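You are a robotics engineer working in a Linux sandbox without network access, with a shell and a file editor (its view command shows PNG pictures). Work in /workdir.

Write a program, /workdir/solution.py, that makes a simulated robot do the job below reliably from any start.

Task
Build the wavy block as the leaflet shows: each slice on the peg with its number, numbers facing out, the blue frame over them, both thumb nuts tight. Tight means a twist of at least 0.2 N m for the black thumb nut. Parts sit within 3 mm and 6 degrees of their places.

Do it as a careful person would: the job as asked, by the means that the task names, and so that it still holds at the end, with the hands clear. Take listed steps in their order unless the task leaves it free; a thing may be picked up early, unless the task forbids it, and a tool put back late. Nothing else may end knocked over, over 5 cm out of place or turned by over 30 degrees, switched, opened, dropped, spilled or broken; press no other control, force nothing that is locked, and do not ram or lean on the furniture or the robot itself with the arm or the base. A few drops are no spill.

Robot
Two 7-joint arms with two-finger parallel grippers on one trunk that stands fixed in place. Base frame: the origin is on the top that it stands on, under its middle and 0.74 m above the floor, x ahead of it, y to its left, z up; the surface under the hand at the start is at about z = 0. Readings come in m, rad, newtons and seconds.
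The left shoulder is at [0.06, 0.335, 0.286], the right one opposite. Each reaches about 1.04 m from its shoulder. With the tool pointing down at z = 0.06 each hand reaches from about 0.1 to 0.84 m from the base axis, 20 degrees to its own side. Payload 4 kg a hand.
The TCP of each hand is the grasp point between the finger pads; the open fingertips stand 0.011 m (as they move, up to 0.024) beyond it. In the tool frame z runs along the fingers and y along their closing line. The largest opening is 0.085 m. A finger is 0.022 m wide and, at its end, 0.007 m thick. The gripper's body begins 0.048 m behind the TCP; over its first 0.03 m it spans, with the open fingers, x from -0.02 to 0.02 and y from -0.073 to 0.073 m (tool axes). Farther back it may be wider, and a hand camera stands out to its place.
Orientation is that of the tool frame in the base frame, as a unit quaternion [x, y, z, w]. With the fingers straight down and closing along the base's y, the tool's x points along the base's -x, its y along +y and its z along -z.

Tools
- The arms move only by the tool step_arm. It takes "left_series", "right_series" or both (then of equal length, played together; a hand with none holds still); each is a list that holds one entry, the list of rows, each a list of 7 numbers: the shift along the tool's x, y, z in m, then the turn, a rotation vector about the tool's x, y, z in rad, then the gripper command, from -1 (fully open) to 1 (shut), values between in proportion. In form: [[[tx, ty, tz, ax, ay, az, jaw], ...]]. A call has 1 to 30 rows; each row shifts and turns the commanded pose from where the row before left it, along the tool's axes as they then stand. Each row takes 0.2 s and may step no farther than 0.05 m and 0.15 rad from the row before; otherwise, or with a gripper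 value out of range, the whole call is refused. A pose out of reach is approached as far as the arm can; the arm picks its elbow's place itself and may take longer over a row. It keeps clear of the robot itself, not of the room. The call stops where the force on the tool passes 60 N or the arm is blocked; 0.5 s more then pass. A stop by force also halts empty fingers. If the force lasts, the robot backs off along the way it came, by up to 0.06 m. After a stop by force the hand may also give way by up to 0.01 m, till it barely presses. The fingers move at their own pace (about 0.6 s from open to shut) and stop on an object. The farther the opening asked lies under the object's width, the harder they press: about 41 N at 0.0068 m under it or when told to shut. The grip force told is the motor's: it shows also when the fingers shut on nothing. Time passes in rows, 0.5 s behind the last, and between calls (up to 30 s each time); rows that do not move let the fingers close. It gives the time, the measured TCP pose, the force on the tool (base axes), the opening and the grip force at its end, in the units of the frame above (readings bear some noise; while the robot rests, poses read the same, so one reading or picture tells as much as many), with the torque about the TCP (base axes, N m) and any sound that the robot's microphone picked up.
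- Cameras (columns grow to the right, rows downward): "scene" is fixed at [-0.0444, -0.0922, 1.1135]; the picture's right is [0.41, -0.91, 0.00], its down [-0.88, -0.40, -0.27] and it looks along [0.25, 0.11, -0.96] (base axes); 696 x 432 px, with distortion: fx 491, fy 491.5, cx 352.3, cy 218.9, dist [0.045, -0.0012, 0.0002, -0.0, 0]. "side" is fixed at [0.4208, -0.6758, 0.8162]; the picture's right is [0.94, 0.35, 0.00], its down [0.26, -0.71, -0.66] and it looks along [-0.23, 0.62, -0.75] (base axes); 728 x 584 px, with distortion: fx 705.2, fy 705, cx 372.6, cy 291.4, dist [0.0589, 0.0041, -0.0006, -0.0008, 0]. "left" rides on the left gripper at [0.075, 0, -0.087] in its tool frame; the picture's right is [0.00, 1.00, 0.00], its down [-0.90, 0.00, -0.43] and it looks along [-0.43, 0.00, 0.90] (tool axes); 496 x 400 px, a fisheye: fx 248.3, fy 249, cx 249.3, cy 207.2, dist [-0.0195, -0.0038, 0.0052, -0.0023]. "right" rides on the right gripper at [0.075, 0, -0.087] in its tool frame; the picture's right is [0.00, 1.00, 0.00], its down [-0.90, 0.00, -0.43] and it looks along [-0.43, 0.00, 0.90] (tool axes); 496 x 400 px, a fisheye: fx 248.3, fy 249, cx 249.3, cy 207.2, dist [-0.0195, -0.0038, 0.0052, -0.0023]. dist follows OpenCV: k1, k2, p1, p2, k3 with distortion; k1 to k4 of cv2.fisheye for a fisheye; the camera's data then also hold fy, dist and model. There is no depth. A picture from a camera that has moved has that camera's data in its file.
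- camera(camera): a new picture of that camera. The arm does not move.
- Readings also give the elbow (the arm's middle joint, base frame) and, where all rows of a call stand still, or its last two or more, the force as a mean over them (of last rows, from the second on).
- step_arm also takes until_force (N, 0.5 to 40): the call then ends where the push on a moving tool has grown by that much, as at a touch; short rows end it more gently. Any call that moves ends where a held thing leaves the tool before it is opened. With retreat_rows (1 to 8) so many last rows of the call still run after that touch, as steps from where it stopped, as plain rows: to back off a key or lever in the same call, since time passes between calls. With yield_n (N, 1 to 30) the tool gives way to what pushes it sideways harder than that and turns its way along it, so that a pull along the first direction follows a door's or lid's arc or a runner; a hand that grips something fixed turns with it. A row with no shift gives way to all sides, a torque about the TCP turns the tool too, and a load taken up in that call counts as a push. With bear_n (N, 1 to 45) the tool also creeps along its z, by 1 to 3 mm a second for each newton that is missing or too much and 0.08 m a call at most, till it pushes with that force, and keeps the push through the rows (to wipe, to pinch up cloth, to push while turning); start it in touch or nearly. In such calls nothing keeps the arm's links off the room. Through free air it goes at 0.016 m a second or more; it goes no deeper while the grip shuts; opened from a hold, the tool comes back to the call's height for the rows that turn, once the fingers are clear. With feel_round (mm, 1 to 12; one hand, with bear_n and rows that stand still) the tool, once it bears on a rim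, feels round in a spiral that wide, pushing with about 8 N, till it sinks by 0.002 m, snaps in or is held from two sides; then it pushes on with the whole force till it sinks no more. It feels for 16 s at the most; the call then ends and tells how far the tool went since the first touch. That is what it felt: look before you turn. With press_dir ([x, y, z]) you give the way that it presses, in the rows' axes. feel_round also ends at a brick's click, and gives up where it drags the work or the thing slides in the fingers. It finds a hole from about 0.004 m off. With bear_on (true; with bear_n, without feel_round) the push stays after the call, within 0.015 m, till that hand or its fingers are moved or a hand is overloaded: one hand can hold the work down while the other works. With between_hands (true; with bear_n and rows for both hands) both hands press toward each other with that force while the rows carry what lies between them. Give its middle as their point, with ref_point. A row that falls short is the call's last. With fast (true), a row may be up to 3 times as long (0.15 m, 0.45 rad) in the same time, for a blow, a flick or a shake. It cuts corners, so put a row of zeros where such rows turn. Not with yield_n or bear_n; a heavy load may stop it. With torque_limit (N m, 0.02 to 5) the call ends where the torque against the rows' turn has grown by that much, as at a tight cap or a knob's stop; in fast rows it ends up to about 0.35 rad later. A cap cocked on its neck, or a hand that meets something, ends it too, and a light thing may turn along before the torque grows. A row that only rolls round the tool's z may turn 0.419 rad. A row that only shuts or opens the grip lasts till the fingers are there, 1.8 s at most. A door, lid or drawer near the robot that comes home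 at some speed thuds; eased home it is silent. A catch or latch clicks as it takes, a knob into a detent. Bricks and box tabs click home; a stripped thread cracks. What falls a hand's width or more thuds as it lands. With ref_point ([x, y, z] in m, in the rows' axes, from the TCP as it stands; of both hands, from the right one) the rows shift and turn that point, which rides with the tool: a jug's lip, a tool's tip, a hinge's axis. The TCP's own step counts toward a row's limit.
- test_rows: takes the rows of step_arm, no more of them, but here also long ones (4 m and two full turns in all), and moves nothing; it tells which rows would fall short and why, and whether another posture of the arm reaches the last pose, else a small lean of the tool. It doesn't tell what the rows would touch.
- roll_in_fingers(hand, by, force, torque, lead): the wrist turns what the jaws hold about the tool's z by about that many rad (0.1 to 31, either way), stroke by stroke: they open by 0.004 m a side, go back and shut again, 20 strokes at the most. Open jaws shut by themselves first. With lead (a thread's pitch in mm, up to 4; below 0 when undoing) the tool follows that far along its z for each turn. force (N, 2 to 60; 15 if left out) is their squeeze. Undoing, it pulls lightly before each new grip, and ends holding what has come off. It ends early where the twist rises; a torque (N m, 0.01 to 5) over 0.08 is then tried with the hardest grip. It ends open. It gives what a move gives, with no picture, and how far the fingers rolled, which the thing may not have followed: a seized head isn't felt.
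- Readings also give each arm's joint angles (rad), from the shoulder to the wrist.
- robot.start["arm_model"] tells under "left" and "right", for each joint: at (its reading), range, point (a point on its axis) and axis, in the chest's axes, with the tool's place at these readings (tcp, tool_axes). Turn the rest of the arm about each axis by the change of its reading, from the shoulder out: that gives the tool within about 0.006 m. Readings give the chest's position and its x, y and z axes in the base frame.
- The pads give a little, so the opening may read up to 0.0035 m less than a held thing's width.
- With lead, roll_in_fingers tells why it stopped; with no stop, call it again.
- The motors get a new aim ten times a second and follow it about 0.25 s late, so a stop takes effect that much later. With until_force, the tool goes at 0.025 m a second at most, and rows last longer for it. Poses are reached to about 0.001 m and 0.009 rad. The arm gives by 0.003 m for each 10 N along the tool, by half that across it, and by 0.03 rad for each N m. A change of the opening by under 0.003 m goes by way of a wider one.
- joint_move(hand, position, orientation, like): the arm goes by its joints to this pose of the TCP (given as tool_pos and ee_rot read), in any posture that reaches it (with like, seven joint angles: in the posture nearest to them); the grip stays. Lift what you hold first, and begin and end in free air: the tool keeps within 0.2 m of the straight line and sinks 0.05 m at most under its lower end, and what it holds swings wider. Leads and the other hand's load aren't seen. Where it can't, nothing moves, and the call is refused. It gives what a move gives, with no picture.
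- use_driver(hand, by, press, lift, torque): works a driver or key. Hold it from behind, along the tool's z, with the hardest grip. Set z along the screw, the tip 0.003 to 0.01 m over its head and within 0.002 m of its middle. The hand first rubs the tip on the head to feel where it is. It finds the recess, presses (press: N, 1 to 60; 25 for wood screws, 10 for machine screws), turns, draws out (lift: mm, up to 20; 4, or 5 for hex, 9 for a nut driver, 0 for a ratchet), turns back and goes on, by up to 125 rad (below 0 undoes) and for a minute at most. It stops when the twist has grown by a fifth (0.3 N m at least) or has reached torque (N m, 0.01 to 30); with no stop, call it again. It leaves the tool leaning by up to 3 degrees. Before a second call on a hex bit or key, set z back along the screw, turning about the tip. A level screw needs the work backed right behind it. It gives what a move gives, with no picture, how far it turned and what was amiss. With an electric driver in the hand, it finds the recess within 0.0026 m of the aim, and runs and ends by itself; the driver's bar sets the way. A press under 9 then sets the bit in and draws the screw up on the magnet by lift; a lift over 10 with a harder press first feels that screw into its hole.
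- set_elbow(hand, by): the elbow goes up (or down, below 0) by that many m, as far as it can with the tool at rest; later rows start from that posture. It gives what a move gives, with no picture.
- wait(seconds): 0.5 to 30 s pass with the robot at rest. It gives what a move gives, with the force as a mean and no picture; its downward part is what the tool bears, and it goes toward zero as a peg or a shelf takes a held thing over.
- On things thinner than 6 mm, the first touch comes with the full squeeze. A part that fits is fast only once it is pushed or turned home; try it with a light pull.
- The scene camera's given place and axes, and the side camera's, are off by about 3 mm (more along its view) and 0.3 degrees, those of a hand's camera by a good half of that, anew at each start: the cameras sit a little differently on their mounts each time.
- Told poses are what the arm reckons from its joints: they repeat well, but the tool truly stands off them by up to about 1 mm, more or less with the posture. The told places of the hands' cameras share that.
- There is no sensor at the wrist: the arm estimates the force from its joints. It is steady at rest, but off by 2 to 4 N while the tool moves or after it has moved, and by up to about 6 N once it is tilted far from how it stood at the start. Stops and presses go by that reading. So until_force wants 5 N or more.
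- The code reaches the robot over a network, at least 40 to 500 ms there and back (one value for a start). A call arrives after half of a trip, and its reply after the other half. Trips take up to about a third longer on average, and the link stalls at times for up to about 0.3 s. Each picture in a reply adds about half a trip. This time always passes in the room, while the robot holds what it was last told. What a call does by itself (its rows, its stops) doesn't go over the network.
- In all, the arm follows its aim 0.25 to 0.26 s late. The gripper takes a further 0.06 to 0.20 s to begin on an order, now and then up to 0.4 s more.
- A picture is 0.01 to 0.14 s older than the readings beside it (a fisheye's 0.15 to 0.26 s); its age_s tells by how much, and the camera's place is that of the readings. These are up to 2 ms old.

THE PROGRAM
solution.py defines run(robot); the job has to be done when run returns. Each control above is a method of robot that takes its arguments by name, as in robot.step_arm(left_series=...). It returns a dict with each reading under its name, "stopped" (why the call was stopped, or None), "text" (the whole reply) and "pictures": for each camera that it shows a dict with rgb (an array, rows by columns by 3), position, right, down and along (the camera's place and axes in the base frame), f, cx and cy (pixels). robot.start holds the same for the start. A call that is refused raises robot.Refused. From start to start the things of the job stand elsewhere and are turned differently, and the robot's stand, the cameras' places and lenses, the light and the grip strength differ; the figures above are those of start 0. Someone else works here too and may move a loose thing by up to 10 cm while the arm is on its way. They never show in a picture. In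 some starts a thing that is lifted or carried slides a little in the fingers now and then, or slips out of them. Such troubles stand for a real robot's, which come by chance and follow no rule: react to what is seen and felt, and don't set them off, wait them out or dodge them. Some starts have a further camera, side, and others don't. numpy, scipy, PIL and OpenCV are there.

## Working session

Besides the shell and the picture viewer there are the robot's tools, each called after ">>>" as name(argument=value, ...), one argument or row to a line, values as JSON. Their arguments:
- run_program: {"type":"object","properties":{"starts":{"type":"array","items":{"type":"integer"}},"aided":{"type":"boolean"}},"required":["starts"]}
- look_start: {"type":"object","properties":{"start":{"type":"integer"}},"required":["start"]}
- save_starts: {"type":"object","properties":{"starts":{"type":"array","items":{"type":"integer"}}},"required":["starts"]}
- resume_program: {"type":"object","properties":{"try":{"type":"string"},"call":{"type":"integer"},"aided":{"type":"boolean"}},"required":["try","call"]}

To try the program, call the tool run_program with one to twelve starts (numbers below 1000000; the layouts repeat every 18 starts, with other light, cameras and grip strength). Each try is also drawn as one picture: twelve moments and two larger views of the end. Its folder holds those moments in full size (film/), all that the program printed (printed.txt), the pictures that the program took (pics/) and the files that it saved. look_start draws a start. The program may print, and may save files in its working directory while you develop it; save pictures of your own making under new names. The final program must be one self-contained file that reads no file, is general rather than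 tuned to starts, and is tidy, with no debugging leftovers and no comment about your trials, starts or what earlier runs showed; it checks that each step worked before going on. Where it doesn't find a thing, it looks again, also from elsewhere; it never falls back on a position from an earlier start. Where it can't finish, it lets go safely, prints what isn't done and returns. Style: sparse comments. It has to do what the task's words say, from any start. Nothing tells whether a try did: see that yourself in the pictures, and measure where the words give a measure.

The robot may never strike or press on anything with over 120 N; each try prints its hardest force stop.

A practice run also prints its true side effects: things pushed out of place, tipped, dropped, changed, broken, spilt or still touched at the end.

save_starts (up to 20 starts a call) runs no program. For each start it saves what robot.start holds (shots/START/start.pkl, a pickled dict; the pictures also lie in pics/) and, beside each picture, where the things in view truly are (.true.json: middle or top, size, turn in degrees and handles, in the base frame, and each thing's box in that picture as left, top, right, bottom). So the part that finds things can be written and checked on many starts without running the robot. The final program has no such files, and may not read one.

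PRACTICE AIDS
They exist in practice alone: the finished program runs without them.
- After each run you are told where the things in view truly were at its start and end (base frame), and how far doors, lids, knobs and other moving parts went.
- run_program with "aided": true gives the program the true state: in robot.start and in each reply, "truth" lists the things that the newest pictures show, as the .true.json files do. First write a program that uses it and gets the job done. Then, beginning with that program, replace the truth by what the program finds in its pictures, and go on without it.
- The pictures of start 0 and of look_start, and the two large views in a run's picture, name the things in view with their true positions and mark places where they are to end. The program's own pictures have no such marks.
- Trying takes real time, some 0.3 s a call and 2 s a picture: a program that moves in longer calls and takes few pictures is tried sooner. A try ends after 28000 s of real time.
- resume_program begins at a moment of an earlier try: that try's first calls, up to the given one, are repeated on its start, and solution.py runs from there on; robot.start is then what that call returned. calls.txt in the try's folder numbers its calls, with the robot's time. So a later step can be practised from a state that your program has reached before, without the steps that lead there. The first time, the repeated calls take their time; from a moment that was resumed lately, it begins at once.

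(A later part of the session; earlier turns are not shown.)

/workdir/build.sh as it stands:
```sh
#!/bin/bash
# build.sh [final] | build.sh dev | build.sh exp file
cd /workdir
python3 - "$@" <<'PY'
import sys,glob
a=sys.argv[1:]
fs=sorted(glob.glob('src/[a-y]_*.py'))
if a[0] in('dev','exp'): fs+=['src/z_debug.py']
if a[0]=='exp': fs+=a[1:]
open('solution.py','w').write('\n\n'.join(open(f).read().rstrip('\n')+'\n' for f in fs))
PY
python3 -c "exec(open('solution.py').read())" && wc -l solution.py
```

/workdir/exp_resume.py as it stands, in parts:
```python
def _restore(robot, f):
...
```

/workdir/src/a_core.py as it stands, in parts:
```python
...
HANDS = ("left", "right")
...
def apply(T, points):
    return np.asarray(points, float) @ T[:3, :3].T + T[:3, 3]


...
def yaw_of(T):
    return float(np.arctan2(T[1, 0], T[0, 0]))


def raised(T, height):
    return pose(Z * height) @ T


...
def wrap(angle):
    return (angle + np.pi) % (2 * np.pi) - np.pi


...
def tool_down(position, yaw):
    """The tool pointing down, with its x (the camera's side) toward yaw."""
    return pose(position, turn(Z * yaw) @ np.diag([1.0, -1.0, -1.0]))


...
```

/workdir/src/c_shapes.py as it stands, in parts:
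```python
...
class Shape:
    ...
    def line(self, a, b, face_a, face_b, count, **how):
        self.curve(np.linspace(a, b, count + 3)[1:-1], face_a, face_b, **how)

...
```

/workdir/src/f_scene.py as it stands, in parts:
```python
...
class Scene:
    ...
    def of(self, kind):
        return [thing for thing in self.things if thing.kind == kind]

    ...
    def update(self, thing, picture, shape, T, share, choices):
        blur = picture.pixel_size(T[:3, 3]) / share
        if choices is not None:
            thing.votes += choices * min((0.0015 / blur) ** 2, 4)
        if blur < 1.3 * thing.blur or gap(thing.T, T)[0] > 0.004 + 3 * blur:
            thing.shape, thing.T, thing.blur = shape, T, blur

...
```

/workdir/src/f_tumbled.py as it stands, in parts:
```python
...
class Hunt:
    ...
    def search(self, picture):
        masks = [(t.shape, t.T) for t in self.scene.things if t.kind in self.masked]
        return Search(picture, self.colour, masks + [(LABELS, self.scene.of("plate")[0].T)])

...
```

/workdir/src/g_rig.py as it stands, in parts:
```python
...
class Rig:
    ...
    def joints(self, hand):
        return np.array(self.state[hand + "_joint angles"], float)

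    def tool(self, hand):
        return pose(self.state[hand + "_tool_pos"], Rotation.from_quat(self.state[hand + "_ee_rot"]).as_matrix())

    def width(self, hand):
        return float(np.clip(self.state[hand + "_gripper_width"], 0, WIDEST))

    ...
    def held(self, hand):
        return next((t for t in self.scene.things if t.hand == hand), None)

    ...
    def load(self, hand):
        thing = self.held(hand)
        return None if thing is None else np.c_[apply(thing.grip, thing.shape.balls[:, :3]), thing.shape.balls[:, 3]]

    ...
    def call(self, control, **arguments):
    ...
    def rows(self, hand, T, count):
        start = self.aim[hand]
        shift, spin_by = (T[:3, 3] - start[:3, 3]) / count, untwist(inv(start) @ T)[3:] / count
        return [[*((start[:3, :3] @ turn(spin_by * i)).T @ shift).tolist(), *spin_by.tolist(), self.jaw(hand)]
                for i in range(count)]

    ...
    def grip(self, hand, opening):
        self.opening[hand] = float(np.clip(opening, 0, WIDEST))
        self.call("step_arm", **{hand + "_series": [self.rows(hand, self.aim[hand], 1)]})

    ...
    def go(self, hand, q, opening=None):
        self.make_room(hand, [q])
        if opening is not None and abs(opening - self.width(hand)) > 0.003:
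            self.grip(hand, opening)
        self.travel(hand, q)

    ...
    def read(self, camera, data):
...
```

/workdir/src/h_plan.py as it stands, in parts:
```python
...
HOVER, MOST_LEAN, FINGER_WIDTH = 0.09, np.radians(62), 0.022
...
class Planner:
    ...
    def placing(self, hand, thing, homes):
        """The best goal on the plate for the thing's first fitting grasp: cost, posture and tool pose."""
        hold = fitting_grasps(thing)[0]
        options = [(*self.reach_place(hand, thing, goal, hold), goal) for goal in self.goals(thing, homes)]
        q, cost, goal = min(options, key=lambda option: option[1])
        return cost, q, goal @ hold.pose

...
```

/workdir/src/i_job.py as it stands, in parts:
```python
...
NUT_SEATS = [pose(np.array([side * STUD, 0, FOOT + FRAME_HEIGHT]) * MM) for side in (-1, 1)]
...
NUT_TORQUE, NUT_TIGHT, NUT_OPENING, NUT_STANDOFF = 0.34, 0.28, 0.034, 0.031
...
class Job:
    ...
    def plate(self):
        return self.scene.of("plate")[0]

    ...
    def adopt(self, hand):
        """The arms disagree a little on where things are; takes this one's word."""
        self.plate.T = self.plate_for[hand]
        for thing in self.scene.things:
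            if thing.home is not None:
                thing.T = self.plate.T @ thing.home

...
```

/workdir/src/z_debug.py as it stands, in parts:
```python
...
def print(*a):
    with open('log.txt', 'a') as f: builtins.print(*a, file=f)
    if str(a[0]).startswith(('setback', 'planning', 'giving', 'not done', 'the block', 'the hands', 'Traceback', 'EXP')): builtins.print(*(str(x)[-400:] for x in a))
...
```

```bash
cd /workdir; grep -n "picture p" runs/018_start38/log.txt | tail -4; sed -n 280,284p runs/018_start38/calls.txt | cut -c1-200; cat > exp7.py <<'EOF'
def run(robot):
    job = _restore(robot, '/workdir/runs/018_start38/' + _LAST)
    rig, hand = job.rig, 'left'
    nut = rig.held(hand); nut.hand = None; nut.home = NUT_SEATS[0]; job.adopt(hand); rig.opening[hand] = rig.width(hand)
    seat = job.plate.T @ nut.home
    mz = lambda: rig.state[hand + '_moment'][2]
    for k, (standoff, step) in enumerate(((0.031, 0.05), (0.031, 0.05), (0.031, 0.1), (0.029, 0.05), (0.029, 0.1), (0.031, 0.03))):
        rig.grip(hand, NUT_OPENING)
        q7 = rig.joints(hand)[6]
        rig.line(hand, tool_down(apply(seat, Z * standoff), yaw_of(rig.tool(hand)) + (q7 - 0.3 * k)), step=0.005)
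        rig.call('wait', seconds=0.5); m0 = mz()
        rig.grip(hand, 0); m1 = mz(); y0 = yaw_of(rig.tool(hand))
        rig.call('step_arm', left_series=[[[0, 0, 0, 0, 0, step, 1.0]] * min(30, int(1.2 / step))], torque_limit=0.34); m2 = mz()
        st = rig.state['stopped']; turned = wrap(y0 - yaw_of(rig.tool(hand)))
        rig.aim[hand] = rig.tool(hand)
        rig.call('wait', seconds=0.5); m3 = mz()
        print('EXP', k, 'moments', m0, m1, m2, m3, 'turned', round(turned, 3), 'z', rig.tool(hand)[2, 3], st)
    rig.grip(hand, NUT_OPENING)
EOF
l=$(grep "picture p.*#274" runs/018_start38/log.txt | awk '{print $2}'); echo "_LAST='$l.pkl'" >> exp7.py; tail -1 exp7.py; ./build.sh exp exp_resume.py exp7.py
```

```text
454:   picture p094 left (#266) cpu=37
461:   picture p095 left (#271) cpu=37
465:   picture p096 left (#273) cpu=38
502:   picture p097 right (#307) cpu=40
280 700.4 s roll_in_fingers
281 701.1 s step_arm
282 781.8 s roll_in_fingers
283 782.6 s step_arm
284 861.0 s roll_in_fingers
_LAST='.pkl'
2228 solution.py
```

```bash
cd /workdir; sed -i "s/_LAST='.pkl'/_LAST='p096.pkl'/" exp7.py; ./build.sh exp exp_resume.py exp7.py; ls runs/011_start18 | head -3; python3 - <<'EOF'
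import glob,re,os,numpy as np
for d in sorted(glob.glob('runs/018_start*')+glob.glob('runs/011_start*')):
    f=d+'/log.txt' if os.path.exists(d+'/log.txt') else d+'/printed.txt'
    L=open(f).read().split('\n'); kind=None; rows=[]; cur=[]
    for l in L:
        if l.startswith('PLAN'):
            if cur: rows.append((kind,np.array(cur)))
            cur=[]; kind=l.split()[1].split('(')[0]+l.split(')')[1].split()[0][0]
        m=re.search(r'grip True off nominal \[(.*) \| (.*)\] support (.*) fits (.*)',l)
        if m: cur.append([*map(float,m[1].split()),*map(float,m[2].split()),float(m[3]),int(m[4])])
    if cur: rows.append((kind,np.array(cur)))
    if not rows: continue
    A=np.concatenate([r for k,r in rows if k.startswith('slice')])
    print(d[-11:],'y',A[:,1].mean().round(2),A[:,1].std().round(2),'multi',int((A[:,7]>1).sum()),'/',len(A),'jumps:',[(k,np.ptp(r[:,:6],axis=0).round(1).tolist()) for k,r in rows if np.ptp(r[:,:3],axis=0).max()>1.5 or np.ptp(r[:,3:6],axis=0).max()>2])
EOF
```

```text
2228 solution.py
calls.txt
film
film.png
011_start18 y -0.09 0.18 multi 1 / 36 jumps: [('slice8l', [0.8, 0.3, 1.9, 0.7, 1.0, 0.5]), ('framel', [0.4, 0.5, 2.2, 1.1, 2.5, 0.4])]
011_start19 y -0.17 0.25 multi 1 / 34 jumps: []
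011_start20 y -0.06 0.25 multi 12 / 34 jumps: [('framer', [0.3, 0.2, 0.6, 2.1, 0.2, 0.2])]
011_start21 y -0.14 0.47 multi 1 / 36 jumps: [('framer', [0.1, 0.6, 0.3, 2.4, 0.1, 0.5])]
011_start22 y -0.49 0.13 multi 9 / 34 jumps: []
011_start23 y -0.31 0.3 multi 1 / 34 jumps: []
011_start24 y -0.19 0.32 multi 3 / 35 jumps: []
011_start25 y 0.1 0.1 multi 0 / 4 jumps: []
011_start26 y -0.12 0.76 multi 2 / 36 jumps: [('slice3l', [0.8, 0.4, 2.0, 0.4, 1.2, 0.3])]
011_start27 y -0.24 0.26 multi 1 / 36 jumps: [('slice5l', [0.8, 0.2, 3.0, 0.6, 1.4, 0.2])]
011_start28 y -0.36 0.2 multi 7 / 38 jumps: [('slice3r', [1.4, 0.3, 7.0, 0.5, 2.2, 0.5]), ('framel', [0.2, 0.6, 1.0, 2.9, 1.2, 0.4])]
011_start29 y -0.23 0.19 multi 1 / 32 jumps: []
018_start30 y 0.03 0.43 multi 5 / 34 jumps: []
018_start31 y 0.13 0.14 multi 5 / 34 jumps: []
018_start32 y -0.38 0.44 multi 8 / 55 jumps: [('slice1l', [2.0, 1.0, 4.1, 1.2, 3.9, 0.6])]
018_start33 y -0.17 0.35 multi 2 / 39 jumps: [('slice7r', [3.9, 1.5, 3.9, 0.3, 0.8, 0.6]), ('framer', [0.1, 0.2, 1.7, 0.9, 0.9, 0.2])]
018_start34 y -0.22 0.25 multi 0 / 37 jumps: [('framel', [0.5, 0.5, 2.6, 2.3, 3.7, 0.4])]
018_start35 y -0.17 0.17 multi 5 / 34 jumps: [('framer', [0.4, 0.6, 1.3, 2.7, 1.6, 0.4])]
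018_start36 y -0.17 0.15 multi 4 / 37 jumps: []
018_start37 y -0.06 0.17 multi 5 / 35 jumps: []
018_start38 y -0.48 0.15 multi 4 / 33 jumps: []
018_start39 y -0.37 0.28 multi 3 / 38 jumps: []
018_start40 y -0.11 0.15 multi 3 / 34 jumps: []
018_start41 y -0.31 0.13 multi 2 / 34 jumps: []
```

>>> resume_program(
  try="018_start38",
  call=282,
  aided=true,
)

```text
start 38: the program ran to its end; ended at 839 s after 37 calls; force stops 0; side effects: none; picture: runs/019_start38/film.png
truly, at the start (base frame, m): block slice middle [0.517, -0.174, 0.026], turned 117.0 degrees; block slice middle [0.287, 0.278, 0.022], turned -82.0 degrees; block slice middle [0.216, -0.302, 0.029], turned 150.0 degrees; block slice middle [0.444, 0.398, 0.034], turned -80.0 degrees; block slice middle [0.162, 0.036, 0.035], turned -141.0 degrees; block slice middle [0.218, -0.151, 0.034], turned -111.0 degrees; block slice middle [0.324, 0.446, 0.029], turned 72.0 degrees; block slice middle [0.16, 0.144, 0.027], turned 172.0 degrees; blue clamp frame middle [0.424, 0.041, 0.007], turned -87.0 degrees; black thumb nut middle [0.066, 0.183, 0.008], turned 147.0 degrees; black thumb nut middle [0.141, -0.229, 0.008], turned 115.0 degrees; leaflet middle [0.6, 0.098, 0.133], turned -84.0 degrees; filament spool middle [0.605, -0.41, 0.033], turned 90.0 degrees; filament spool middle [0.605, 0.53, 0.033], turned 90.0 degrees
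truly, at the end (base frame, m): block slice middle [0.29, 0.125, 0.038], turned -90.0 degrees; block slice middle [0.29, 0.107, 0.034], turned -90.0 degrees; block slice middle [0.29, 0.088, 0.041], turned -90.0 degrees; block slice middle [0.29, 0.069, 0.046], turned -90.0 degrees; block slice middle [0.29, 0.051, 0.047], turned -90.0 degrees; block slice middle [0.29, 0.032, 0.046], turned -90.0 degrees; block slice middle [0.29, 0.013, 0.041], turned -90.0 degrees; block slice middle [0.29, -0.005, 0.039], turned -90.0 degrees; blue clamp frame middle [0.291, 0.06, 0.027], turned -90.0 degrees; black thumb nut middle [0.29, -0.054, 0.041], turned 113.0 degrees; black thumb nut middle [0.29, 0.174, 0.042], turned -21.0 degrees; leaflet middle [0.6, 0.098, 0.133], turned -84.0 degrees
EXP resumed at 273 624.0 781.8
EXP 0 moments 0.04 0.03 -0.01 0.08 turned 0.218 z 0.065 stopped in row 5 (left hand): the torque grew by the amount asked; the commanded pose is now the measured one
EXP 1 moments -0.09 -0.02 -0.16 -0.14 turned 0.432 z 0.0642 stopped in row 10 (left hand): the torque grew by the amount asked; the commanded pose is now the measured one
EXP 2 moments -0.22 -0.21 -0.16 -0.04 turned 0.327 z 0.064 stopped in row 4 (left hand): the torque grew by the amount asked; the commanded pose is now the measured one
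EXP 3 moments -0.05 0.01 0.22 0.18 turned 0.21 z 0.0619 stopped in row 6 (left hand): the torque grew by the amount asked; the commanded pose is now the measured one
EXP 4 moments -0.01 0.01 0.22 0.05 turned 1.098 z 0.0622 None
EXP 5 moments 0.11 0.14 -0.02 0.23 turned 0.628 z 0.063 stopped in row 23 (left hand): the torque grew by the amount asked; the commanded pose is now the measured one
```

```bash
cd /workdir; ls -la exp*.py; ls runs | head -40 | tr '\n' ' '; echo; cat exp3.py | head -70; echo ......; cat exp3m.py | head -50; echo .....; cat exp4.py | head -40; grep -l "roll" runs/00*/printed.txt runs/010*/printed.txt 2>/dev/null
```

```text
-rw-r--r-- 1 agent agent 4123 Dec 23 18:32 exp1.py
-rw-r--r-- 1 agent agent 4248 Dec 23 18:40 exp2.py
-rw-r--r-- 1 agent agent 1367 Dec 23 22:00 exp3.py
-rw-r--r-- 1 agent agent  797 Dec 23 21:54 exp3m.py
-rw-r--r-- 1 agent agent 3821 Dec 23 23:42 exp4.py
-rw-r--r-- 1 agent agent 1249 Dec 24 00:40 exp5.py
-rw-r--r-- 1 agent agent  187 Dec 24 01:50 exp6.py
-rw-r--r-- 1 agent agent 1200 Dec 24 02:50 exp7.py
-rw-r--r-- 1 agent agent 4315 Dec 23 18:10 exp_lib.py
-rw-r--r-- 1 agent agent 1789 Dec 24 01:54 exp_resume.py
002_start0 003_start0 004_start0 005_start0 006_start0 007_start0 007_start2 008_start0 008_start1 008_start3 008_start4 008_start5 008_start6 009_start5 010_start5 011_start18 011_start19 011_start20 011_start21 011_start22 011_start23 011_start24 011_start25 011_start26 011_start27 011_start28 011_start29 012_start0 012_start11 012_start2 012_start3 012_start6 012_start7 013_start0 013_start1 013_start3 013_start4 013_start5 013_start8 014_start1 
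def run(robot):
    import pickle
    model = pickle.load(open('/workdir/shots/5/start.pkl','rb'))['arm_model'] if False else None
    st = dict(robot.start)
    print(sorted(st))
    print(st['right_joint angles'], st['left_joint angles'])
    arm = Arm(MODEL, np.array(st['chest position']))
    def go(q, like=True):
        T = arm.forward(np.array(q))[0][0]
        try:
            r = robot.joint_move(hand='right', position=T[:3,3].tolist(), orientation=Rotation.from_matrix(T[:3,:3]).as_quat().tolist(), **({'like': list(map(float,q))} if like else {}))
            print('ok', np.round(q,2), T[:3,3].round(3), '->', r['right_joint angles'], r['right_tool_pos'], r['stopped']); return True
        except robot.Refused as e:
            print('REFUSED', np.round(q,2), T[:3,3].round(3), e); return False
    q0 = np.array(st['right_joint angles'])
    goal = np.array([1.1333, 1.1887, 0., 0.3948, 0.2385, 1.4486, 1.9922])
    r = robot.test_rows(right_series=[[[0,0,0,0,0,-0.4,1.0]]*8]); print(r['text'][:1500])
    for f in np.linspace(0, 1, 9)[1:]:
        go(q0 + f * (goal - q0))
    go(q0)
    for f in np.linspace(0, 1, 9)[-2::-1]:
        go(q0 + f * (goal - q0))
    q = np.array([0.4, 1.1, 0, 0.56, 0, 1.48, -1.2]); q[0] = 1.16; q[1] = 0.95
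    go(q); q[6] = 2.0; go(q)
    q[3] = 1.0; q[1] = 0.8; q[5] = 1.34; q[6] = -1.2; go(q); q[6] = 2.0; go(q)
......
MODEL = {'at': [2.07589, -0.56863, 1.27758, 1.82125, 0.5428, 1.51163, 2.25741], 'range': [[-3.05433, 3.05433], [-2.19911, 2.19911], [-3.05433, 3.05433], [0.03491, 2.53073], [-3.05433, 3.05433], [-2.04204, 2.04204], [-3.05433, 3.05433]], 'point': [[0.06, -0.33, -0.1283], [0.0647, -0.3274, 0.0], [0.1251, -0.4235, 0.1773], [0.1758, -0.519, 0.3579], [0.3036, -0.3545, 0.349], [0.3705, -0.2726, 0.3429], [0.3705, -0.2724, 0.1754]], 'axis': [[0.0, 0.0, 1.0], [-0.8752, -0.4838, 0.0], [-0.2605, 0.4712, -0.8427], [-0.6433, 0.5662, 0.5155], [-0.6329, -0.772, 0.0581], [-0.7734, 0.634, -0.0002], [-0.0007, -0.0006, 1.0]], 'slides': [False, False, False, False, False, False, False], 'tcp': [0.3706, -0.2723, 0.0334], 'tool_axes': [[-1.0, 0.0001, -0.0007], [0.0001, 1.0, 0.0006], [0.0007, 0.0006, -1.0]]}
.....
def _drop(job, thing, target, speed):
    rig = job.rig
    plan = job.planner.plan(thing, {'slice': [PEGS[thing.number or 1]], 'frame': [FRAME_SEAT], 'nut': NUT_SEATS}[thing.kind])
    job.fetch(thing, plan)
    hand = plan.hand
    rnd = job.rnd
    tool = rig.aim[hand].copy()
    now = tool @ thing.grip
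    q = None
    for _ in range(40):
        d = turn(Z * rnd.uniform(0, 6.28)) @ X
        T = flat(target[0] - 0.05 * d[0], target[1] - 0.05 * d[1], rnd.uniform(0, 6.28), 0.1) @ inv(thing.grip)
        q, c = rig.posture(hand, [T, pose(0.1 * d) @ T], (0.06,))
        if q is not None and abs(q[6]) < 2.3: break
    rig.go(hand, q)
    step = speed * 0.2
    n = int(round(0.05 / step))
    local = rig.aim[hand][:3, :3].T @ d * step
    w = rnd.uniform(-0.06, 0.06)
    rows = [[*(turn(Z * w * i).T @ local).tolist(), 0, 0, w, 1.0 if i < n - 1 else 1 - 2 * min(thing.hold.width + 0.02, WIDEST) / WIDEST] for i in range(2 * n)]
    job.scene.things.remove(thing)
    rig.call('step_arm', **{hand + '_series': [rows]})
    rig.aim[hand] = rig.tool(hand); rig.opening[hand] = rig.width(hand)
    rig.line(hand, raised(rig.aim[hand], 0.06)); rig.grip(hand, WIDEST)
    return hand

def _views(job, hand, name, target):
    rig = job.rig
    p = rig.picture(hand)
    rig.picture('scene')
    known = [t.middle for t in job.scene.things]
    tr = [t for t in rig.state['truth'] if name in t['name'] and min(np.linalg.norm(np.array(t['centre'][:2]) - k[:2]) for k in known + job.dropped) > 0.008] if isinstance(rig.state['truth'], list) else []
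    c = np.array(min(tr, key=lambda t: np.linalg.norm(np.array(t['centre'][:2]) - target[:2]))['centre']) if tr else np.array([*target[:2], 0.02])
    base = yaw_of(rig.tool(hand)); n = 0
    for yaw in (0, 2.1, -2.1, 1, -1, 3.1):
        T = tool_down((c[0], c[1], 0.15), base + yaw) @ pose(X * 0.02)
        q, cost = rig.posture(hand, [T], (WIDEST,))
        if q is None: continue
        try: rig.go(hand, q)
        except Trouble: continue
runs/006_start0/printed.txt
runs/008_start0/printed.txt
runs/008_start4/printed.txt
```

```bash
cd /workdir; cat runs/019_start38/log.txt | cut -c1-220; grep -h "NUT_TORQUE" src_bak*/i_job.py | grep "=" | head
```

```text
EXP resumed at 273 624.0 781.8
   #274 782.7 step_arm left  p=[0.2902, 0.1736, 0.0628] F=[-1.3, 0.4, -0.8] w=0.0343 q7=2.197  
   #275 787.1 step_arm left  p=[0.2906, 0.175, 0.0651] F=[-1.1, 0.4, 0.2] w=0.0343 q7=0.552  
   #276 788.2 wait right {'seconds': 0.5} p=[-0.1144, -0.6314, 0.3237] F=[0.3, 0.3, 2.3] w=0.0393 q7=-2.145  
   #277 789.2 step_arm left  p=[0.2905, 0.1751, 0.065] F=[-1.6, 1.1, 0.3] w=0.0255 q7=0.552  
   #278 791.5 step_arm left {'torque_limit': 0.34} p=[0.2907, 0.1752, 0.065] F=[0.3, -0.2, 2.2] w=0.0252 q7=0.702 stopped in row 5 (left hand): the torque grew by the amount asked; the commanded pose is now the measured 
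   #279 792.6 wait right {'seconds': 0.5} p=[-0.1144, -0.6314, 0.3237] F=[0.4, 0.0, 1.7] w=0.0393 q7=-2.145  
EXP 0 moments 0.04 0.03 -0.01 0.08 turned 0.218 z 0.065 stopped in row 5 (left hand): the torque grew by the amount asked; the commanded pose is now the measured one
   #280 793.5 step_arm left  p=[0.2907, 0.1752, 0.065] F=[0.5, -0.4, 0.9] w=0.0343 q7=0.7  
   #281 794.9 step_arm left  p=[0.291, 0.1747, 0.0642] F=[-0.5, -1.0, 0.6] w=0.0343 q7=0.424  
   #282 796.0 wait right {'seconds': 0.5} p=[-0.1144, -0.6314, 0.3237] F=[0.6, -0.6, 1.7] w=0.0393 q7=-2.145  
   #283 797.1 step_arm left  p=[0.2904, 0.1747, 0.0643] F=[-2.1, -1.6, 1.6] w=0.026 q7=0.424  
   #284 800.5 step_arm left {'torque_limit': 0.34} p=[0.2905, 0.1744, 0.0643] F=[-0.4, 1.8, 0.6] w=0.0252 q7=0.717 stopped in row 10 (left hand): the torque grew by the amount asked; the commanded pose is now the measure
   #285 801.6 wait right {'seconds': 0.5} p=[-0.1144, -0.6314, 0.3237] F=[1.3, -0.2, 0.9] w=0.0393 q7=-2.145  
EXP 1 moments -0.09 -0.02 -0.16 -0.14 turned 0.432 z 0.0642 stopped in row 10 (left hand): the torque grew by the amount asked; the commanded pose is now the measured one
   #286 802.6 step_arm left  p=[0.2906, 0.1744, 0.0642] F=[-0.2, 1.0, 0.3] w=0.0343 q7=0.716  
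   #287 803.5 step_arm left  p=[0.2905, 0.1746, 0.064] F=[-0.7, 1.1, -0.9] w=0.0343 q7=0.635  
   #288 804.6 wait right {'seconds': 0.5} p=[-0.1144, -0.6314, 0.3237] F=[1.2, 0.4, 0.8] w=0.0393 q7=-2.145  
   #289 805.8 step_arm left  p=[0.2905, 0.1745, 0.064] F=[-0.5, 0.4, -0.1] w=0.0255 q7=0.632  
   #290 807.4 step_arm left {'torque_limit': 0.34} p=[0.2907, 0.1745, 0.064] F=[1.2, -0.4, 1.5] w=0.0252 q7=0.859 stopped in row 4 (left hand): the torque grew by the amount asked; the commanded pose is now the measured 
   #291 808.4 wait right {'seconds': 0.5} p=[-0.1144, -0.6314, 0.3238] F=[0.8, 0.2, 1.5] w=0.0393 q7=-2.145  
EXP 2 moments -0.22 -0.21 -0.16 -0.04 turned 0.327 z 0.064 stopped in row 4 (left hand): the torque grew by the amount asked; the commanded pose is now the measured one
   #292 809.4 step_arm left  p=[0.2907, 0.1745, 0.064] F=[0.6, -0.4, 1.0] w=0.0343 q7=0.853  
   #293 810.2 step_arm left  p=[0.2908, 0.1744, 0.0622] F=[0.8, 0.2, 0.5] w=0.0343 q7=0.874  
   #294 811.2 wait right {'seconds': 0.5} p=[-0.1144, -0.6314, 0.3237] F=[1.5, 0.3, 1.7] w=0.0393 q7=-2.145  
   #295 812.4 step_arm left  p=[0.2909, 0.1745, 0.062] F=[0.6, 0.0, 1.3] w=0.0255 q7=0.873  
   #296 814.5 step_arm left {'torque_limit': 0.34} p=[0.2909, 0.1743, 0.0619] F=[0.1, 0.8, 3.6] w=0.0252 q7=1.026 stopped in row 6 (left hand): the torque grew by the amount asked; the commanded pose is now the measured 
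   #297 815.5 wait right {'seconds': 0.5} p=[-0.1144, -0.6314, 0.3237] F=[1.5, 0.7, 2.1] w=0.0393 q7=-2.145  
EXP 3 moments -0.05 0.01 0.22 0.18 turned 0.21 z 0.0619 stopped in row 6 (left hand): the torque grew by the amount asked; the commanded pose is now the measured one
   #298 816.7 step_arm left  p=[0.2909, 0.1744, 0.0619] F=[1.1, -0.1, 2.0] w=0.0343 q7=1.025  
   #299 817.7 step_arm left  p=[0.2905, 0.1755, 0.0622] F=[-0.3, 0.5, 0.4] w=0.0343 q7=1.154  
   #300 818.8 wait right {'seconds': 0.5} p=[-0.1144, -0.6314, 0.3238] F=[0.9, 1.2, 2.4] w=0.0393 q7=-2.145  
   #301 819.9 step_arm left  p=[0.2911, 0.1746, 0.0625] F=[0.9, -2.5, 0.5] w=0.026 q7=1.154  
   #302 823.9 step_arm left {'torque_limit': 0.34} p=[0.2895, 0.1746, 0.0622] F=[-2.1, -4.2, -0.9] w=0.0252 q7=2.011  
   #303 825.0 wait right {'seconds': 0.5} p=[-0.1144, -0.6314, 0.3238] F=[0.6, 2.1, 2.0] w=0.0393 q7=-2.145  
EXP 4 moments -0.01 0.01 0.22 0.05 turned 1.098 z 0.0622 None
   #304 826.1 step_arm left  p=[0.2907, 0.1745, 0.0619] F=[0.2, -0.2, -0.7] w=0.0343 q7=2.014  
   #305 827.7 step_arm left  p=[0.2915, 0.1747, 0.0628] F=[-0.5, -0.7, 0.0] w=0.0343 q7=1.592  
   #306 828.8 wait right {'seconds': 0.5} p=[-0.1144, -0.6314, 0.3237] F=[1.2, 1.7, 2.4] w=0.0393 q7=-2.145  
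   #307 830.0 step_arm left  p=[0.2915, 0.1738, 0.0631] F=[-0.8, -2.5, -0.3] w=0.0252 q7=1.593  
   #308 837.0 step_arm left {'torque_limit': 0.34} p=[0.2911, 0.1732, 0.063] F=[0.9, 0.2, -0.5] w=0.0252 q7=2.108 stopped in row 23 (left hand): the torque grew by the amount asked; the commanded pose is now the measured
   #309 838.1 wait right {'seconds': 0.5} p=[-0.1144, -0.6314, 0.3238] F=[1.0, 1.5, 0.7] w=0.0393 q7=-2.145  
EXP 5 moments 0.11 0.14 -0.02 0.23 turned 0.628 z 0.063 stopped in row 23 (left hand): the torque grew by the amount asked; the commanded pose is now the measured one
   #310 839.1 step_arm left  p=[0.2912, 0.1731, 0.063] F=[0.7, 0.0, -0.4] w=0.0343 q7=2.107  
NUT_TORQUE = 0.45
            reply = rig.call("roll_in_fingers", hand=hand, by=31, force=20, torque=NUT_TORQUE, lead=1.0)
NUT_TORQUE, NUT_OPENING, NUT_STANDOFF = 0.4, 0.034, 0.031
NUT_TORQUE, NUT_TIGHT, NUT_OPENING, NUT_STANDOFF = 0.34, 0.28, 0.034, 0.031
            if rig.roll(hand, NUT_TORQUE, squeeze) >= NUT_TIGHT:
NUT_TORQUE, NUT_TIGHT, NUT_OPENING, NUT_STANDOFF = 0.34, 0.28, 0.034, 0.031
            if rig.roll(hand, NUT_TORQUE, squeeze) >= NUT_TIGHT:
```

```bash
cd /workdir; grep -n -i "roll" runs/006_start0/printed.txt | cut -c1-500 | head -20; grep -n -i "roll" runs/008_start0/printed.txt runs/008_start4/printed.txt | cut -c1-420 | head -30; grep -n "roll" exp1.py exp2.py exp_lib.py old/* 2>/dev/null | cut -c1-240 | head -20
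```

```text
68:   #42 105.3 roll_in_fingers right {'by': 3, 'force': 20, 'torque': 0.35, 'lead': 1.0} p=[0.2908, 0.1736, 0.0704] F=[-1.1, 0.5, -0.8] M=[-0.21, 0.02, 0.13] w=0.0381 g=0.1  {'fingers rolled': 3.002, 'strokes': 2}
90:fingers rolled: 3.002
94:   #45 165.3 roll_in_fingers right {'by': 20, 'force': 20, 'torque': 0.35, 'lead': 1.0} p=[0.2905, 0.174, 0.0689] F=[-0.4, -2.1, -0.2] M=[0.14, -0.04, 0.21] w=0.0384 g=0.1  {'fingers rolled': 13.439, 'strokes': 5}
116:fingers rolled: 13.439
120:   #48 237.6 roll_in_fingers right {'by': 31, 'force': 20, 'torque': 0.35, 'lead': 1.0} p=[0.2904, 0.1741, 0.0667] F=[-0.6, -1.6, 0.0] M=[0.15, -0.07, -0.07] w=0.0384 g=0.1  {'fingers rolled': 15.708, 'strokes': 6}
142:fingers rolled: 15.708
146:   #51 289.8 roll_in_fingers right {'by': 31, 'force': 20, 'torque': 0.35, 'lead': 1.0} p=[0.2894, 0.1743, 0.0652] F=[-1.6, 0.7, -2.1] M=[-0.02, -0.2, 0.2] w=0.0384 g=0.0 the twist at the wrist rose to the torque asked for {'fingers rolled': 8.308, 'strokes': 5}
168:fingers rolled: 8.308
runs/008_start0/printed.txt:602:   #346 630.1 roll_in_fingers left {'by': 31, 'force': 20, 'torque': 0.45, 'lead': 1.0} p=[0.2912, -0.0538, 0.0613] F=[0.0, -1.5, 1.4] w=0.0577 q7=2.946  {'fingers rolled': 12.217, 'strokes': 5}
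runs/008_start0/printed.txt:603:   #347 702.2 roll_in_fingers left {'by': 31, 'force': 20, 'torque': 0.45, 'lead': 1.0} p=[0.2904, -0.0533, 0.0584] F=[2.4, -0.4, 1.6] w=0.0389 q7=2.826  {'fingers rolled': 15.533, 'strokes': 6}
runs/008_start0/printed.txt:604:   #348 770.8 roll_in_fingers left {'by': 31, 'force': 20, 'torque': 0.45, 'lead': 1.0} p=[0.2904, -0.0538, 0.0581] F=[-0.2, 0.3, 1.4] w=0.0375 q7=1.826  {'fingers rolled': 11.414, 'strokes': 6}
runs/008_start0/printed.txt:605:   #349 785.3 roll_in_fingers left {'by': 31, 'force': 20, 'torque': 0.45, 'lead': 1.0} p=[0.2904, -0.0536, 0.0577] F=[0.8, -0.4, 1.3] w=0.0389 q7=2.539 the twist at the wrist rose to the torque asked for {'fingers rolled': 0.646, 'strokes': 2}
runs/008_start4/printed.txt:455:   #273 627.8 roll_in_fingers right {'by': 31, 'force': 20, 'torque': 0.45, 'lead': 1.0} p=[0.2898, -0.0539, 0.065] F=[0.4, -0.6, -1.2] w=0.038 q7=-3.053  {'fingers rolled': 14.835, 'strokes': 6}
runs/008_start4/printed.txt:456:   #274 699.4 roll_in_fingers right {'by': 31, 'force': 20, 'torque': 0.45, 'lead': 1.0} p=[0.2908, -0.0537, 0.0628] F=[-1.5, -1.6, -0.2] w=0.038 q7=-2.967  {'fingers rolled': 15.533, 'strokes': 6}
runs/008_start4/printed.txt:457:   #275 766.1 roll_in_fingers right {'by': 31, 'force': 20, 'torque': 0.45, 'lead': 1.0} p=[0.2897, -0.0535, 0.06] F=[-0.8, -1.5, -0.6] w=0.0383 q7=-1.503 the twist at the wrist rose to the torque asked for {'fingers rolled': 10.996, 'strokes': 6}
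exp2.py:63:        r = rig.call('roll_in_fingers', hand=h, by=[3, 20, 31, 31][i], force=20, torque=0.35, lead=1.0); print(r['text'])
exp_lib.py:75:def look_pose(target,az,el,dist,roll=0,pitch=0.15):
exp_lib.py:78:    C=pose(np.array(target)-a*dist,np.c_[right,np.cross(a,right),a]@turn(Z*roll)@turn(-X*pitch))
```

```bash
cd /workdir; python3 - <<'EOF'
import pickle,glob,numpy as np
for st in (30,31,33,35,38,40):
    M={'left':[],'right':[]}
    for f in sorted(glob.glob(f'runs/018_start{st}/p*.pkl')):
        r=pickle.load(open(f,'rb')); s=r['state']; h=r['hand']
        if h: M[h].append(s[h+'_moment']+s[h+'_ft_force'])
    for h in M:
        A=np.array(M[h]); print(st,h,len(A),'mean',A.mean(0).round(2),'std',A.std(0).round(2))
print(s['text'][:1500])
EOF
```

```text
30 left 50 mean [ 0.14 -0.03  0.05 -0.59 -0.62  0.07] std [0.13 0.13 0.06 0.82 0.9  2.01]
30 right 56 mean [-0.28 -0.05  0.16 -0.12  1.91 -0.14] std [0.15 0.14 0.11 0.82 0.8  1.01]
31 left 45 mean [ 0.04 -0.3   0.12 -1.    0.66  0.2 ] std [0.13 0.13 0.1  0.78 0.6  1.06]
31 right 53 mean [ 0.02  0.02 -0.04  0.17 -0.29  0.64] std [0.12 0.09 0.06 0.56 0.67 2.02]
33 left 59 mean [-0.01  0.12  0.1   0.    0.13  0.25] std [0.13 0.15 0.08 0.73 0.75 1.27]
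33 right 61 mean [-0.11  0.19  0.13  0.82  0.28  1.22] std [0.12 0.13 0.09 0.8  0.83 1.75]
35 left 35 mean [-0.01  0.07 -0.04  0.95  0.23  0.21] std [0.1  0.12 0.07 0.53 0.72 1.45]
35 right 65 mean [-0.05  0.08 -0.02  0.18 -0.46  0.87] std [0.14 0.18 0.12 0.95 0.99 1.82]
38 left 51 mean [ 0.01  0.06  0.06 -0.01  0.05  1.23] std [0.13 0.14 0.1  0.7  0.77 1.43]
38 right 43 mean [ 0.02  0.25  0.    0.5  -0.31  2.01] std [0.14 0.13 0.08 0.85 0.88 1.41]
40 left 52 mean [-0.08 -0.01  0.02 -0.32  0.45  0.32] std [0.14 0.13 0.08 0.75 0.83 1.19]
40 right 51 mean [-0.14  0.11 -0.11  0.53  0.44  0.97] std [0.13 0.14 0.07 0.66 0.86 1.47]
taken
```

```bash
cd /workdir; for s in 31 33 41 40; do grep "picture p" runs/018_start$s/log.txt | tail -1; tail -2 runs/018_start$s/calls.txt; done; cat > exp8.py <<'EOF'
import glob
def run(robot):
    fs = [sorted(glob.glob(f'/workdir/runs/018_start{s}/p*.pkl'))[-1] for s in range(30, 42)]
    f = min(fs, key=lambda f: abs(pickle.load(open(f, 'rb'))['state']['time_s'] - robot.start['time_s']))
    job = _restore(robot, f); rig = job.rig
    nuts = [t for t in job.scene.of('nut') if t.home is not None]
    nuts.sort(key=lambda t: min(np.linalg.norm(rig.tool(h)[:2, 3] - t.T[:2, 3]) for h in HANDS))
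    for nut in nuts:
        placings = {hand: job.planner.placing(hand, nut, [nut.home]) for hand in HANDS}
        hand = min(HANDS, key=lambda h: placings[h][0]); job.adopt(hand)
        for h in HANDS: rig.line(h, raised(rig.aim[h], max(0.16 - rig.tool(h)[2, 3], 0)))
        rig.go(hand, placings[hand][1], NUT_OPENING)
        seat = job.plate.T @ nut.home
        rig.line(hand, tool_down(apply(seat, Z * NUT_STANDOFF), yaw_of(rig.tool(hand))), step=0.005, until_force=10)
        out = []
        for jaw, n in ((rig.jaw(hand), 30), (1.0, 50), (rig.jaw(hand), 30)):
            robot.step_arm(**{hand + '_series': [[[0, 0, 0, 0, 0, 0, jaw]]]})
            M, Yw = [], []
            for i in range(n):
                r = robot.step_arm(**{hand + '_series': [[[0, 0, 0, 0, 0, 0.012, jaw]]]})
                rig.state.update(r); M.append(r[hand + '_moment'][2]); Yw.append(yaw_of(rig.tool(hand)))
            out.append(np.array(M)); print('EXP', hand, 'jaw', round(jaw, 2), 'turned', round(wrap(Yw[0] - Yw[-1]), 3), 'M', ' '.join('%.2f' % m for m in M))
        base = np.r_[out[0][5:], out[2][5:]].mean()
        print('EXP nut at', nut.T[:2, 3], 'base %.3f' % base, 'std %.3f' % out[0].std(), 'by tens', (out[1].reshape(-1, 10).mean(1) - base).round(2))
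        rig.aim[hand] = rig.tool(hand)
        rig.line(hand, raised(rig.aim[hand], HOVER))
EOF
./build.sh exp exp_resume.py exp8.py
```

```text
   picture p101 left (#294) cpu=38
296 874.0 s step_arm
297 874.9 s step_arm
   picture p124 right (#375) cpu=55
377 1133.5 s step_arm
378 1135.2 s step_arm
   picture p103 left (#312) cpu=46
314 976.6 s step_arm
315 977.6 s step_arm
   picture p106 left (#314) cpu=40
316 940.2 s step_arm
317 941.2 s step_arm
2235 solution.py
```

>>> resume_program(
  try="018_start31",
  call=294,
  aided=true,
)

```text
start 31: the program ran to its end; ended at 1125 s after 239 calls; force stops 0; side effects: none; picture: runs/020_start31/film.png
truly, at the start (base frame, m): block slice middle [0.104, -0.033, 0.026], turned 152.0 degrees; block slice middle [0.383, 0.329, 0.022], turned 102.0 degrees; block slice middle [0.133, 0.091, 0.029], turned -25.0 degrees; block slice middle [0.287, 0.328, 0.034], turned -86.0 degrees; block slice middle [0.368, -0.115, 0.035], turned 139.0 degrees; block slice middle [0.367, -0.205, 0.034], turned -71.0 degrees; block slice middle [0.313, 0.272, 0.029], turned 110.0 degrees; block slice middle [0.287, 0.468, 0.027], turned 6.0 degrees; blue clamp frame middle [0.43, 0.094, 0.007], turned 89.0 degrees; black thumb nut middle [0.425, 0.429, 0.008], turned -15.0 degrees; black thumb nut middle [0.287, -0.215, 0.008], turned -150.0 degrees; leaflet middle [0.628, 0.04, 0.133], turned -91.0 degrees; filament spool middle [0.605, -0.41, 0.033], turned 90.0 degrees
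truly, at the end (base frame, m): block slice middle [0.29, 0.125, 0.038], turned -90.0 degrees; block slice middle [0.29, 0.106, 0.034], turned -90.0 degrees; block slice middle [0.29, 0.088, 0.041], turned -90.0 degrees; block slice middle [0.29, 0.069, 0.046], turned -90.0 degrees; block slice middle [0.29, 0.051, 0.047], turned -90.0 degrees; block slice middle [0.29, 0.032, 0.046], turned -90.0 degrees; block slice middle [0.29, 0.014, 0.041], turned -90.0 degrees; block slice middle [0.29, -0.005, 0.039], turned -90.0 degrees; blue clamp frame middle [0.291, 0.059, 0.027], turned 90.0 degrees; black thumb nut middle [0.29, -0.054, 0.041], turned -143.0 degrees; black thumb nut middle [0.29, 0.174, 0.042], turned 163.0 degrees; filament spool middle [0.605, 0.53, 0.033], turned 90.0 degrees; leaflet middle [0.628, 0.04, 0.133], turned -91.0 degrees
EXP resumed at 294 870.7 870.9
EXP right jaw 0.2 turned 0.35 M 0.01 -0.03 -0.03 -0.04 -0.01 -0.10 -0.07 -0.09 -0.11 -0.10 -0.11 -0.10 -0.11 -0.06 -0.07 -0.09 -0.01 -0.09 -0.09 -0.04 -0.03 -0.03 -0.01 -0.04 -0.06 0.02 0.00 -0.11 -0.08 -0.08
EXP right jaw 1.0 turned 0.588 M 0.08 0.17 0.17 0.21 0.07 0.09 0.10 0.09 0.16 0.23 0.26 0.21 0.26 0.26 0.24 0.20 0.15 0.12 0.16 0.16 0.13 0.16 0.24 0.26 0.33 0.24 0.29 0.26 0.23 0.20 0.20 0.19 0.21 0.19 0.17 0.07 0.09 0.06 0.12 0.05 0.10 0.04 0.07 -0.05 0.01 0.02 0.02 0.01 0.04 0.01
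EXP right jaw 0.2 turned 0.345 M -0.12 -0.07 -0.05 -0.11 -0.16 -0.15 -0.11 -0.08 -0.03 0.02 0.01 -0.04 -0.06 -0.06 -0.06 -0.04 -0.01 0.03 -0.05 -0.09 -0.08 -0.16 -0.13 -0.12 -0.09 -0.05 0.01 0.02 -0.04 -0.09
EXP nut at [0.2904 0.1734] base -0.062 std 0.039 by tens [0.2  0.26 0.3  0.2  0.09]
EXP right jaw 0.2 turned 0.352 M -0.05 -0.07 -0.09 -0.08 -0.08 -0.10 -0.10 -0.09 -0.10 -0.11 -0.14 -0.17 -0.17 -0.19 -0.20 -0.13 -0.09 -0.11 -0.03 -0.01 0.01 0.01 0.05 0.03 -0.03 -0.05 -0.09 -0.08 -0.02 -0.04
EXP right jaw 1.0 turned 0.586 M 0.10 0.15 0.10 0.15 0.16 0.22 0.17 0.15 0.17 0.12 0.11 0.10 0.05 0.08 -0.01 -0.13 -0.02 -0.01 -0.19 -0.01 0.04 0.05 0.05 0.04 0.15 0.22 0.20 0.24 0.27 0.24 0.32 0.31 0.25 0.15 0.19 0.15 0.24 0.21 0.03 0.09 0.21 0.13 0.18 0.08 0.08 0.12 -0.01 0.13 0.15 0.16
EXP right jaw 0.2 turned 0.354 M -0.12 -0.08 -0.03 -0.04 -0.02 -0.01 -0.01 -0.05 -0.04 -0.08 -0.02 0.02 -0.06 -0.05 -0.02 -0.09 -0.11 -0.11 -0.11 -0.11 -0.13 -0.10 -0.10 -0.09 -0.12 -0.13 -0.09 -0.05 -0.08 -0.08
EXP nut at [ 0.2902 -0.0548] base -0.075 std 0.062 by tens [0.22 0.07 0.23 0.27 0.2 ]
```

```bash
cd /workdir; python3 - <<'EOF'
import pickle,glob,numpy as np
for st in range(30,42):
    G={'left':[],'right':[]}
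    for f in sorted(glob.glob(f'runs/018_start{st}/p*.pkl'))[10:70:2]:
        r=pickle.load(open(f,'rb')); s=r['state']
        for h in G: G[h].append(s[h+'_grasp_force'])
    print(st,{h:max(G[h]) for h in G})
EOF
cat > exp9.py <<'EOF'
import glob
def _each(robot, act):
    fs = [sorted(glob.glob(f'/workdir/runs/018_start{s}/p*.pkl'))[-1] for s in range(30, 42)]
    f = min(fs, key=lambda f: abs(pickle.load(open(f, 'rb'))['state']['time_s'] - robot.start['time_s']))
    job = _restore(robot, f); rig = job.rig
    nuts = [t for t in job.scene.of('nut') if t.home is not None]
    nuts.sort(key=lambda t: min(np.linalg.norm(rig.tool(h)[:2, 3] - t.T[:2, 3]) for h in HANDS))
    for nut in nuts:
        placings = {hand: job.planner.placing(hand, nut, [nut.home]) for hand in HANDS}
        hand = min(HANDS, key=lambda h: placings[h][0]); job.adopt(hand)
        for h in HANDS: rig.line(h, raised(rig.aim[h], max(0.16 - rig.tool(h)[2, 3], 0)))
        rig.go(hand, placings[hand][1], NUT_OPENING)
        seat = job.plate.T @ nut.home
        down = lambda: rig.line(hand, tool_down(apply(seat, Z * NUT_STANDOFF), yaw_of(rig.tool(hand))), step=0.005, until_force=10)
        down(); act(job, rig, hand, down)
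        rig.aim[hand] = rig.tool(hand)
        rig.line(hand, raised(rig.aim[hand], HOVER))
def _roll(rig, hand, **a):
    r = rig.call('roll_in_fingers', hand=hand, **a); rig.aim[hand], rig.opening[hand] = rig.tool(hand), rig.width(hand)
    print('EXP', hand, a, r['stopped'], r.get('fingers rolled'), r.get('strokes'), r.get('heard'), r['time_s'], rig.tool(hand)[2, 3])
    return r
EOF
cat > exp10.py <<'EOF'
def run(robot):
    def act(job, rig, hand, down):
        for i in range(2):
            r = _roll(rig, hand, by=3, force=60, torque=1.5); down()
        print(r['text'])
    _each(robot, act)
EOF
./build.sh exp exp_resume.py exp9.py exp10.py
```

```text
30 {'left': 43.0, 'right': 43.1}
31 {'left': 29.7, 'right': 30.2}
32 {'left': 32.1, 'right': 31.8}
33 {'left': 31.0, 'right': 31.1}
34 {'left': 39.2, 'right': 39.0}
35 {'left': 43.1, 'right': 43.5}
36 {'left': 43.0, 'right': 43.3}
37 {'left': 27.9, 'right': 28.2}
38 {'left': 24.2, 'right': 24.3}
39 {'left': 43.0, 'right': 43.5}
40 {'left': 34.3, 'right': 34.1}
41 {'left': 22.7, 'right': 23.2}
2238 solution.py
```

>>> resume_program(
  try="018_start31",
  call=294,
  aided=true,
)

```text
start 31: the program ran to its end; ended at 971 s after 22 calls; force stops 0; side effects: none; picture: runs/021_start31/film.png
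truly, at the start (base frame, m): block slice middle [0.104, -0.033, 0.026], turned 152.0 degrees; block slice middle [0.383, 0.329, 0.022], turned 102.0 degrees; block slice middle [0.133, 0.091, 0.029], turned -25.0 degrees; block slice middle [0.287, 0.328, 0.034], turned -86.0 degrees; block slice middle [0.368, -0.115, 0.035], turned 139.0 degrees; block slice middle [0.367, -0.205, 0.034], turned -71.0 degrees; block slice middle [0.313, 0.272, 0.029], turned 110.0 degrees; block slice middle [0.287, 0.468, 0.027], turned 6.0 degrees; blue clamp frame middle [0.43, 0.094, 0.007], turned 89.0 degrees; black thumb nut middle [0.425, 0.429, 0.008], turned -15.0 degrees; black thumb nut middle [0.287, -0.215, 0.008], turned -150.0 degrees; leaflet middle [0.628, 0.04, 0.133], turned -91.0 degrees; filament spool middle [0.605, -0.41, 0.033], turned 90.0 degrees
truly, at the end (base frame, m): block slice middle [0.29, 0.125, 0.038], turned -90.0 degrees; block slice middle [0.29, 0.106, 0.034], turned -90.0 degrees; block slice middle [0.29, 0.088, 0.041], turned -90.0 degrees; block slice middle [0.29, 0.069, 0.046], turned -90.0 degrees; block slice middle [0.29, 0.051, 0.047], turned -90.0 degrees; block slice middle [0.29, 0.032, 0.046], turned -90.0 degrees; block slice middle [0.29, 0.014, 0.041], turned -90.0 degrees; block slice middle [0.29, -0.005, 0.039], turned -90.0 degrees; blue clamp frame middle [0.291, 0.059, 0.027], turned 90.0 degrees; black thumb nut middle [0.29, -0.054, 0.041], turned -143.0 degrees; black thumb nut middle [0.29, 0.174, 0.042], turned 143.0 degrees; filament spool middle [0.605, 0.53, 0.033], turned 90.0 degrees; leaflet middle [0.628, 0.04, 0.133], turned -91.0 degrees
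EXP resumed at 294 870.7 870.9
EXP right {'by': 3, 'force': 60, 'torque': 1.5} None 3.002 2 None 907.3 0.0645
EXP right {'by': 3, 'force': 60, 'torque': 1.5} None 3.002 3 None 927.1 0.0635
EXP right {'by': 3, 'force': 60, 'torque': 1.5} None 3.002 2 None 958.4 0.0645
EXP right {'by': 3, 'force': 60, 'torque': 1.5} None 3.002 2 None 968.6 0.0646
```

```bash
cd /workdir; cat > exp10.py <<'EOF'
def _trace(rig, hand, jaw, n, step=0.012):
    robot = rig.robot
    robot.step_arm(**{hand + '_series': [[[0, 0, 0, 0, 0, 0, jaw]]]})
    M, W = [], []
    for i in range(n):
        r = robot.step_arm(**{hand + '_series': [[[0, 0, 0, 0, 0, step, jaw]]]})
        rig.state.update(r); M.append(r[hand + '_moment'][2]); W.append(rig.width(hand))
    rig.aim[hand] = rig.tool(hand)
    return np.array(M), np.array(W)
def run(robot):
    def act(job, rig, hand, down):
        if job.first: job.first = False; return
        global NUT_STANDOFF
        base = _trace(rig, hand, rig.jaw(hand), 20)[0][4:].mean()
        for NUT_STANDOFF in (0.031, 0.027, 0.029, 0.033, 0.026):
            down(); z = rig.tool(hand)[2, 3]
            M, W = _trace(rig, hand, 1.0, 54)
            after = _trace(rig, hand, rig.jaw(hand), 16)[0][4:].mean()
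            b, base = (base + after) / 2, after
            print('EXP', hand, NUT_STANDOFF, 'z', z, rig.tool(hand)[2, 3], 'base %.2f' % b, 'mean %.3f' % (M[2:].mean() - b), 'by sixes', (M.reshape(-1, 6).mean(1) - b).round(2), 'w', W.min(), W.max())
            print('   M', ' '.join('%.2f' % m for m in M - b)); print('   W', ' '.join('%.1f' % w for w in W * 1000))
    Job.first = True
    _each(robot, act)
EOF
./build.sh exp exp_resume.py exp9.py exp10.py
```

```text
2255 solution.py
```

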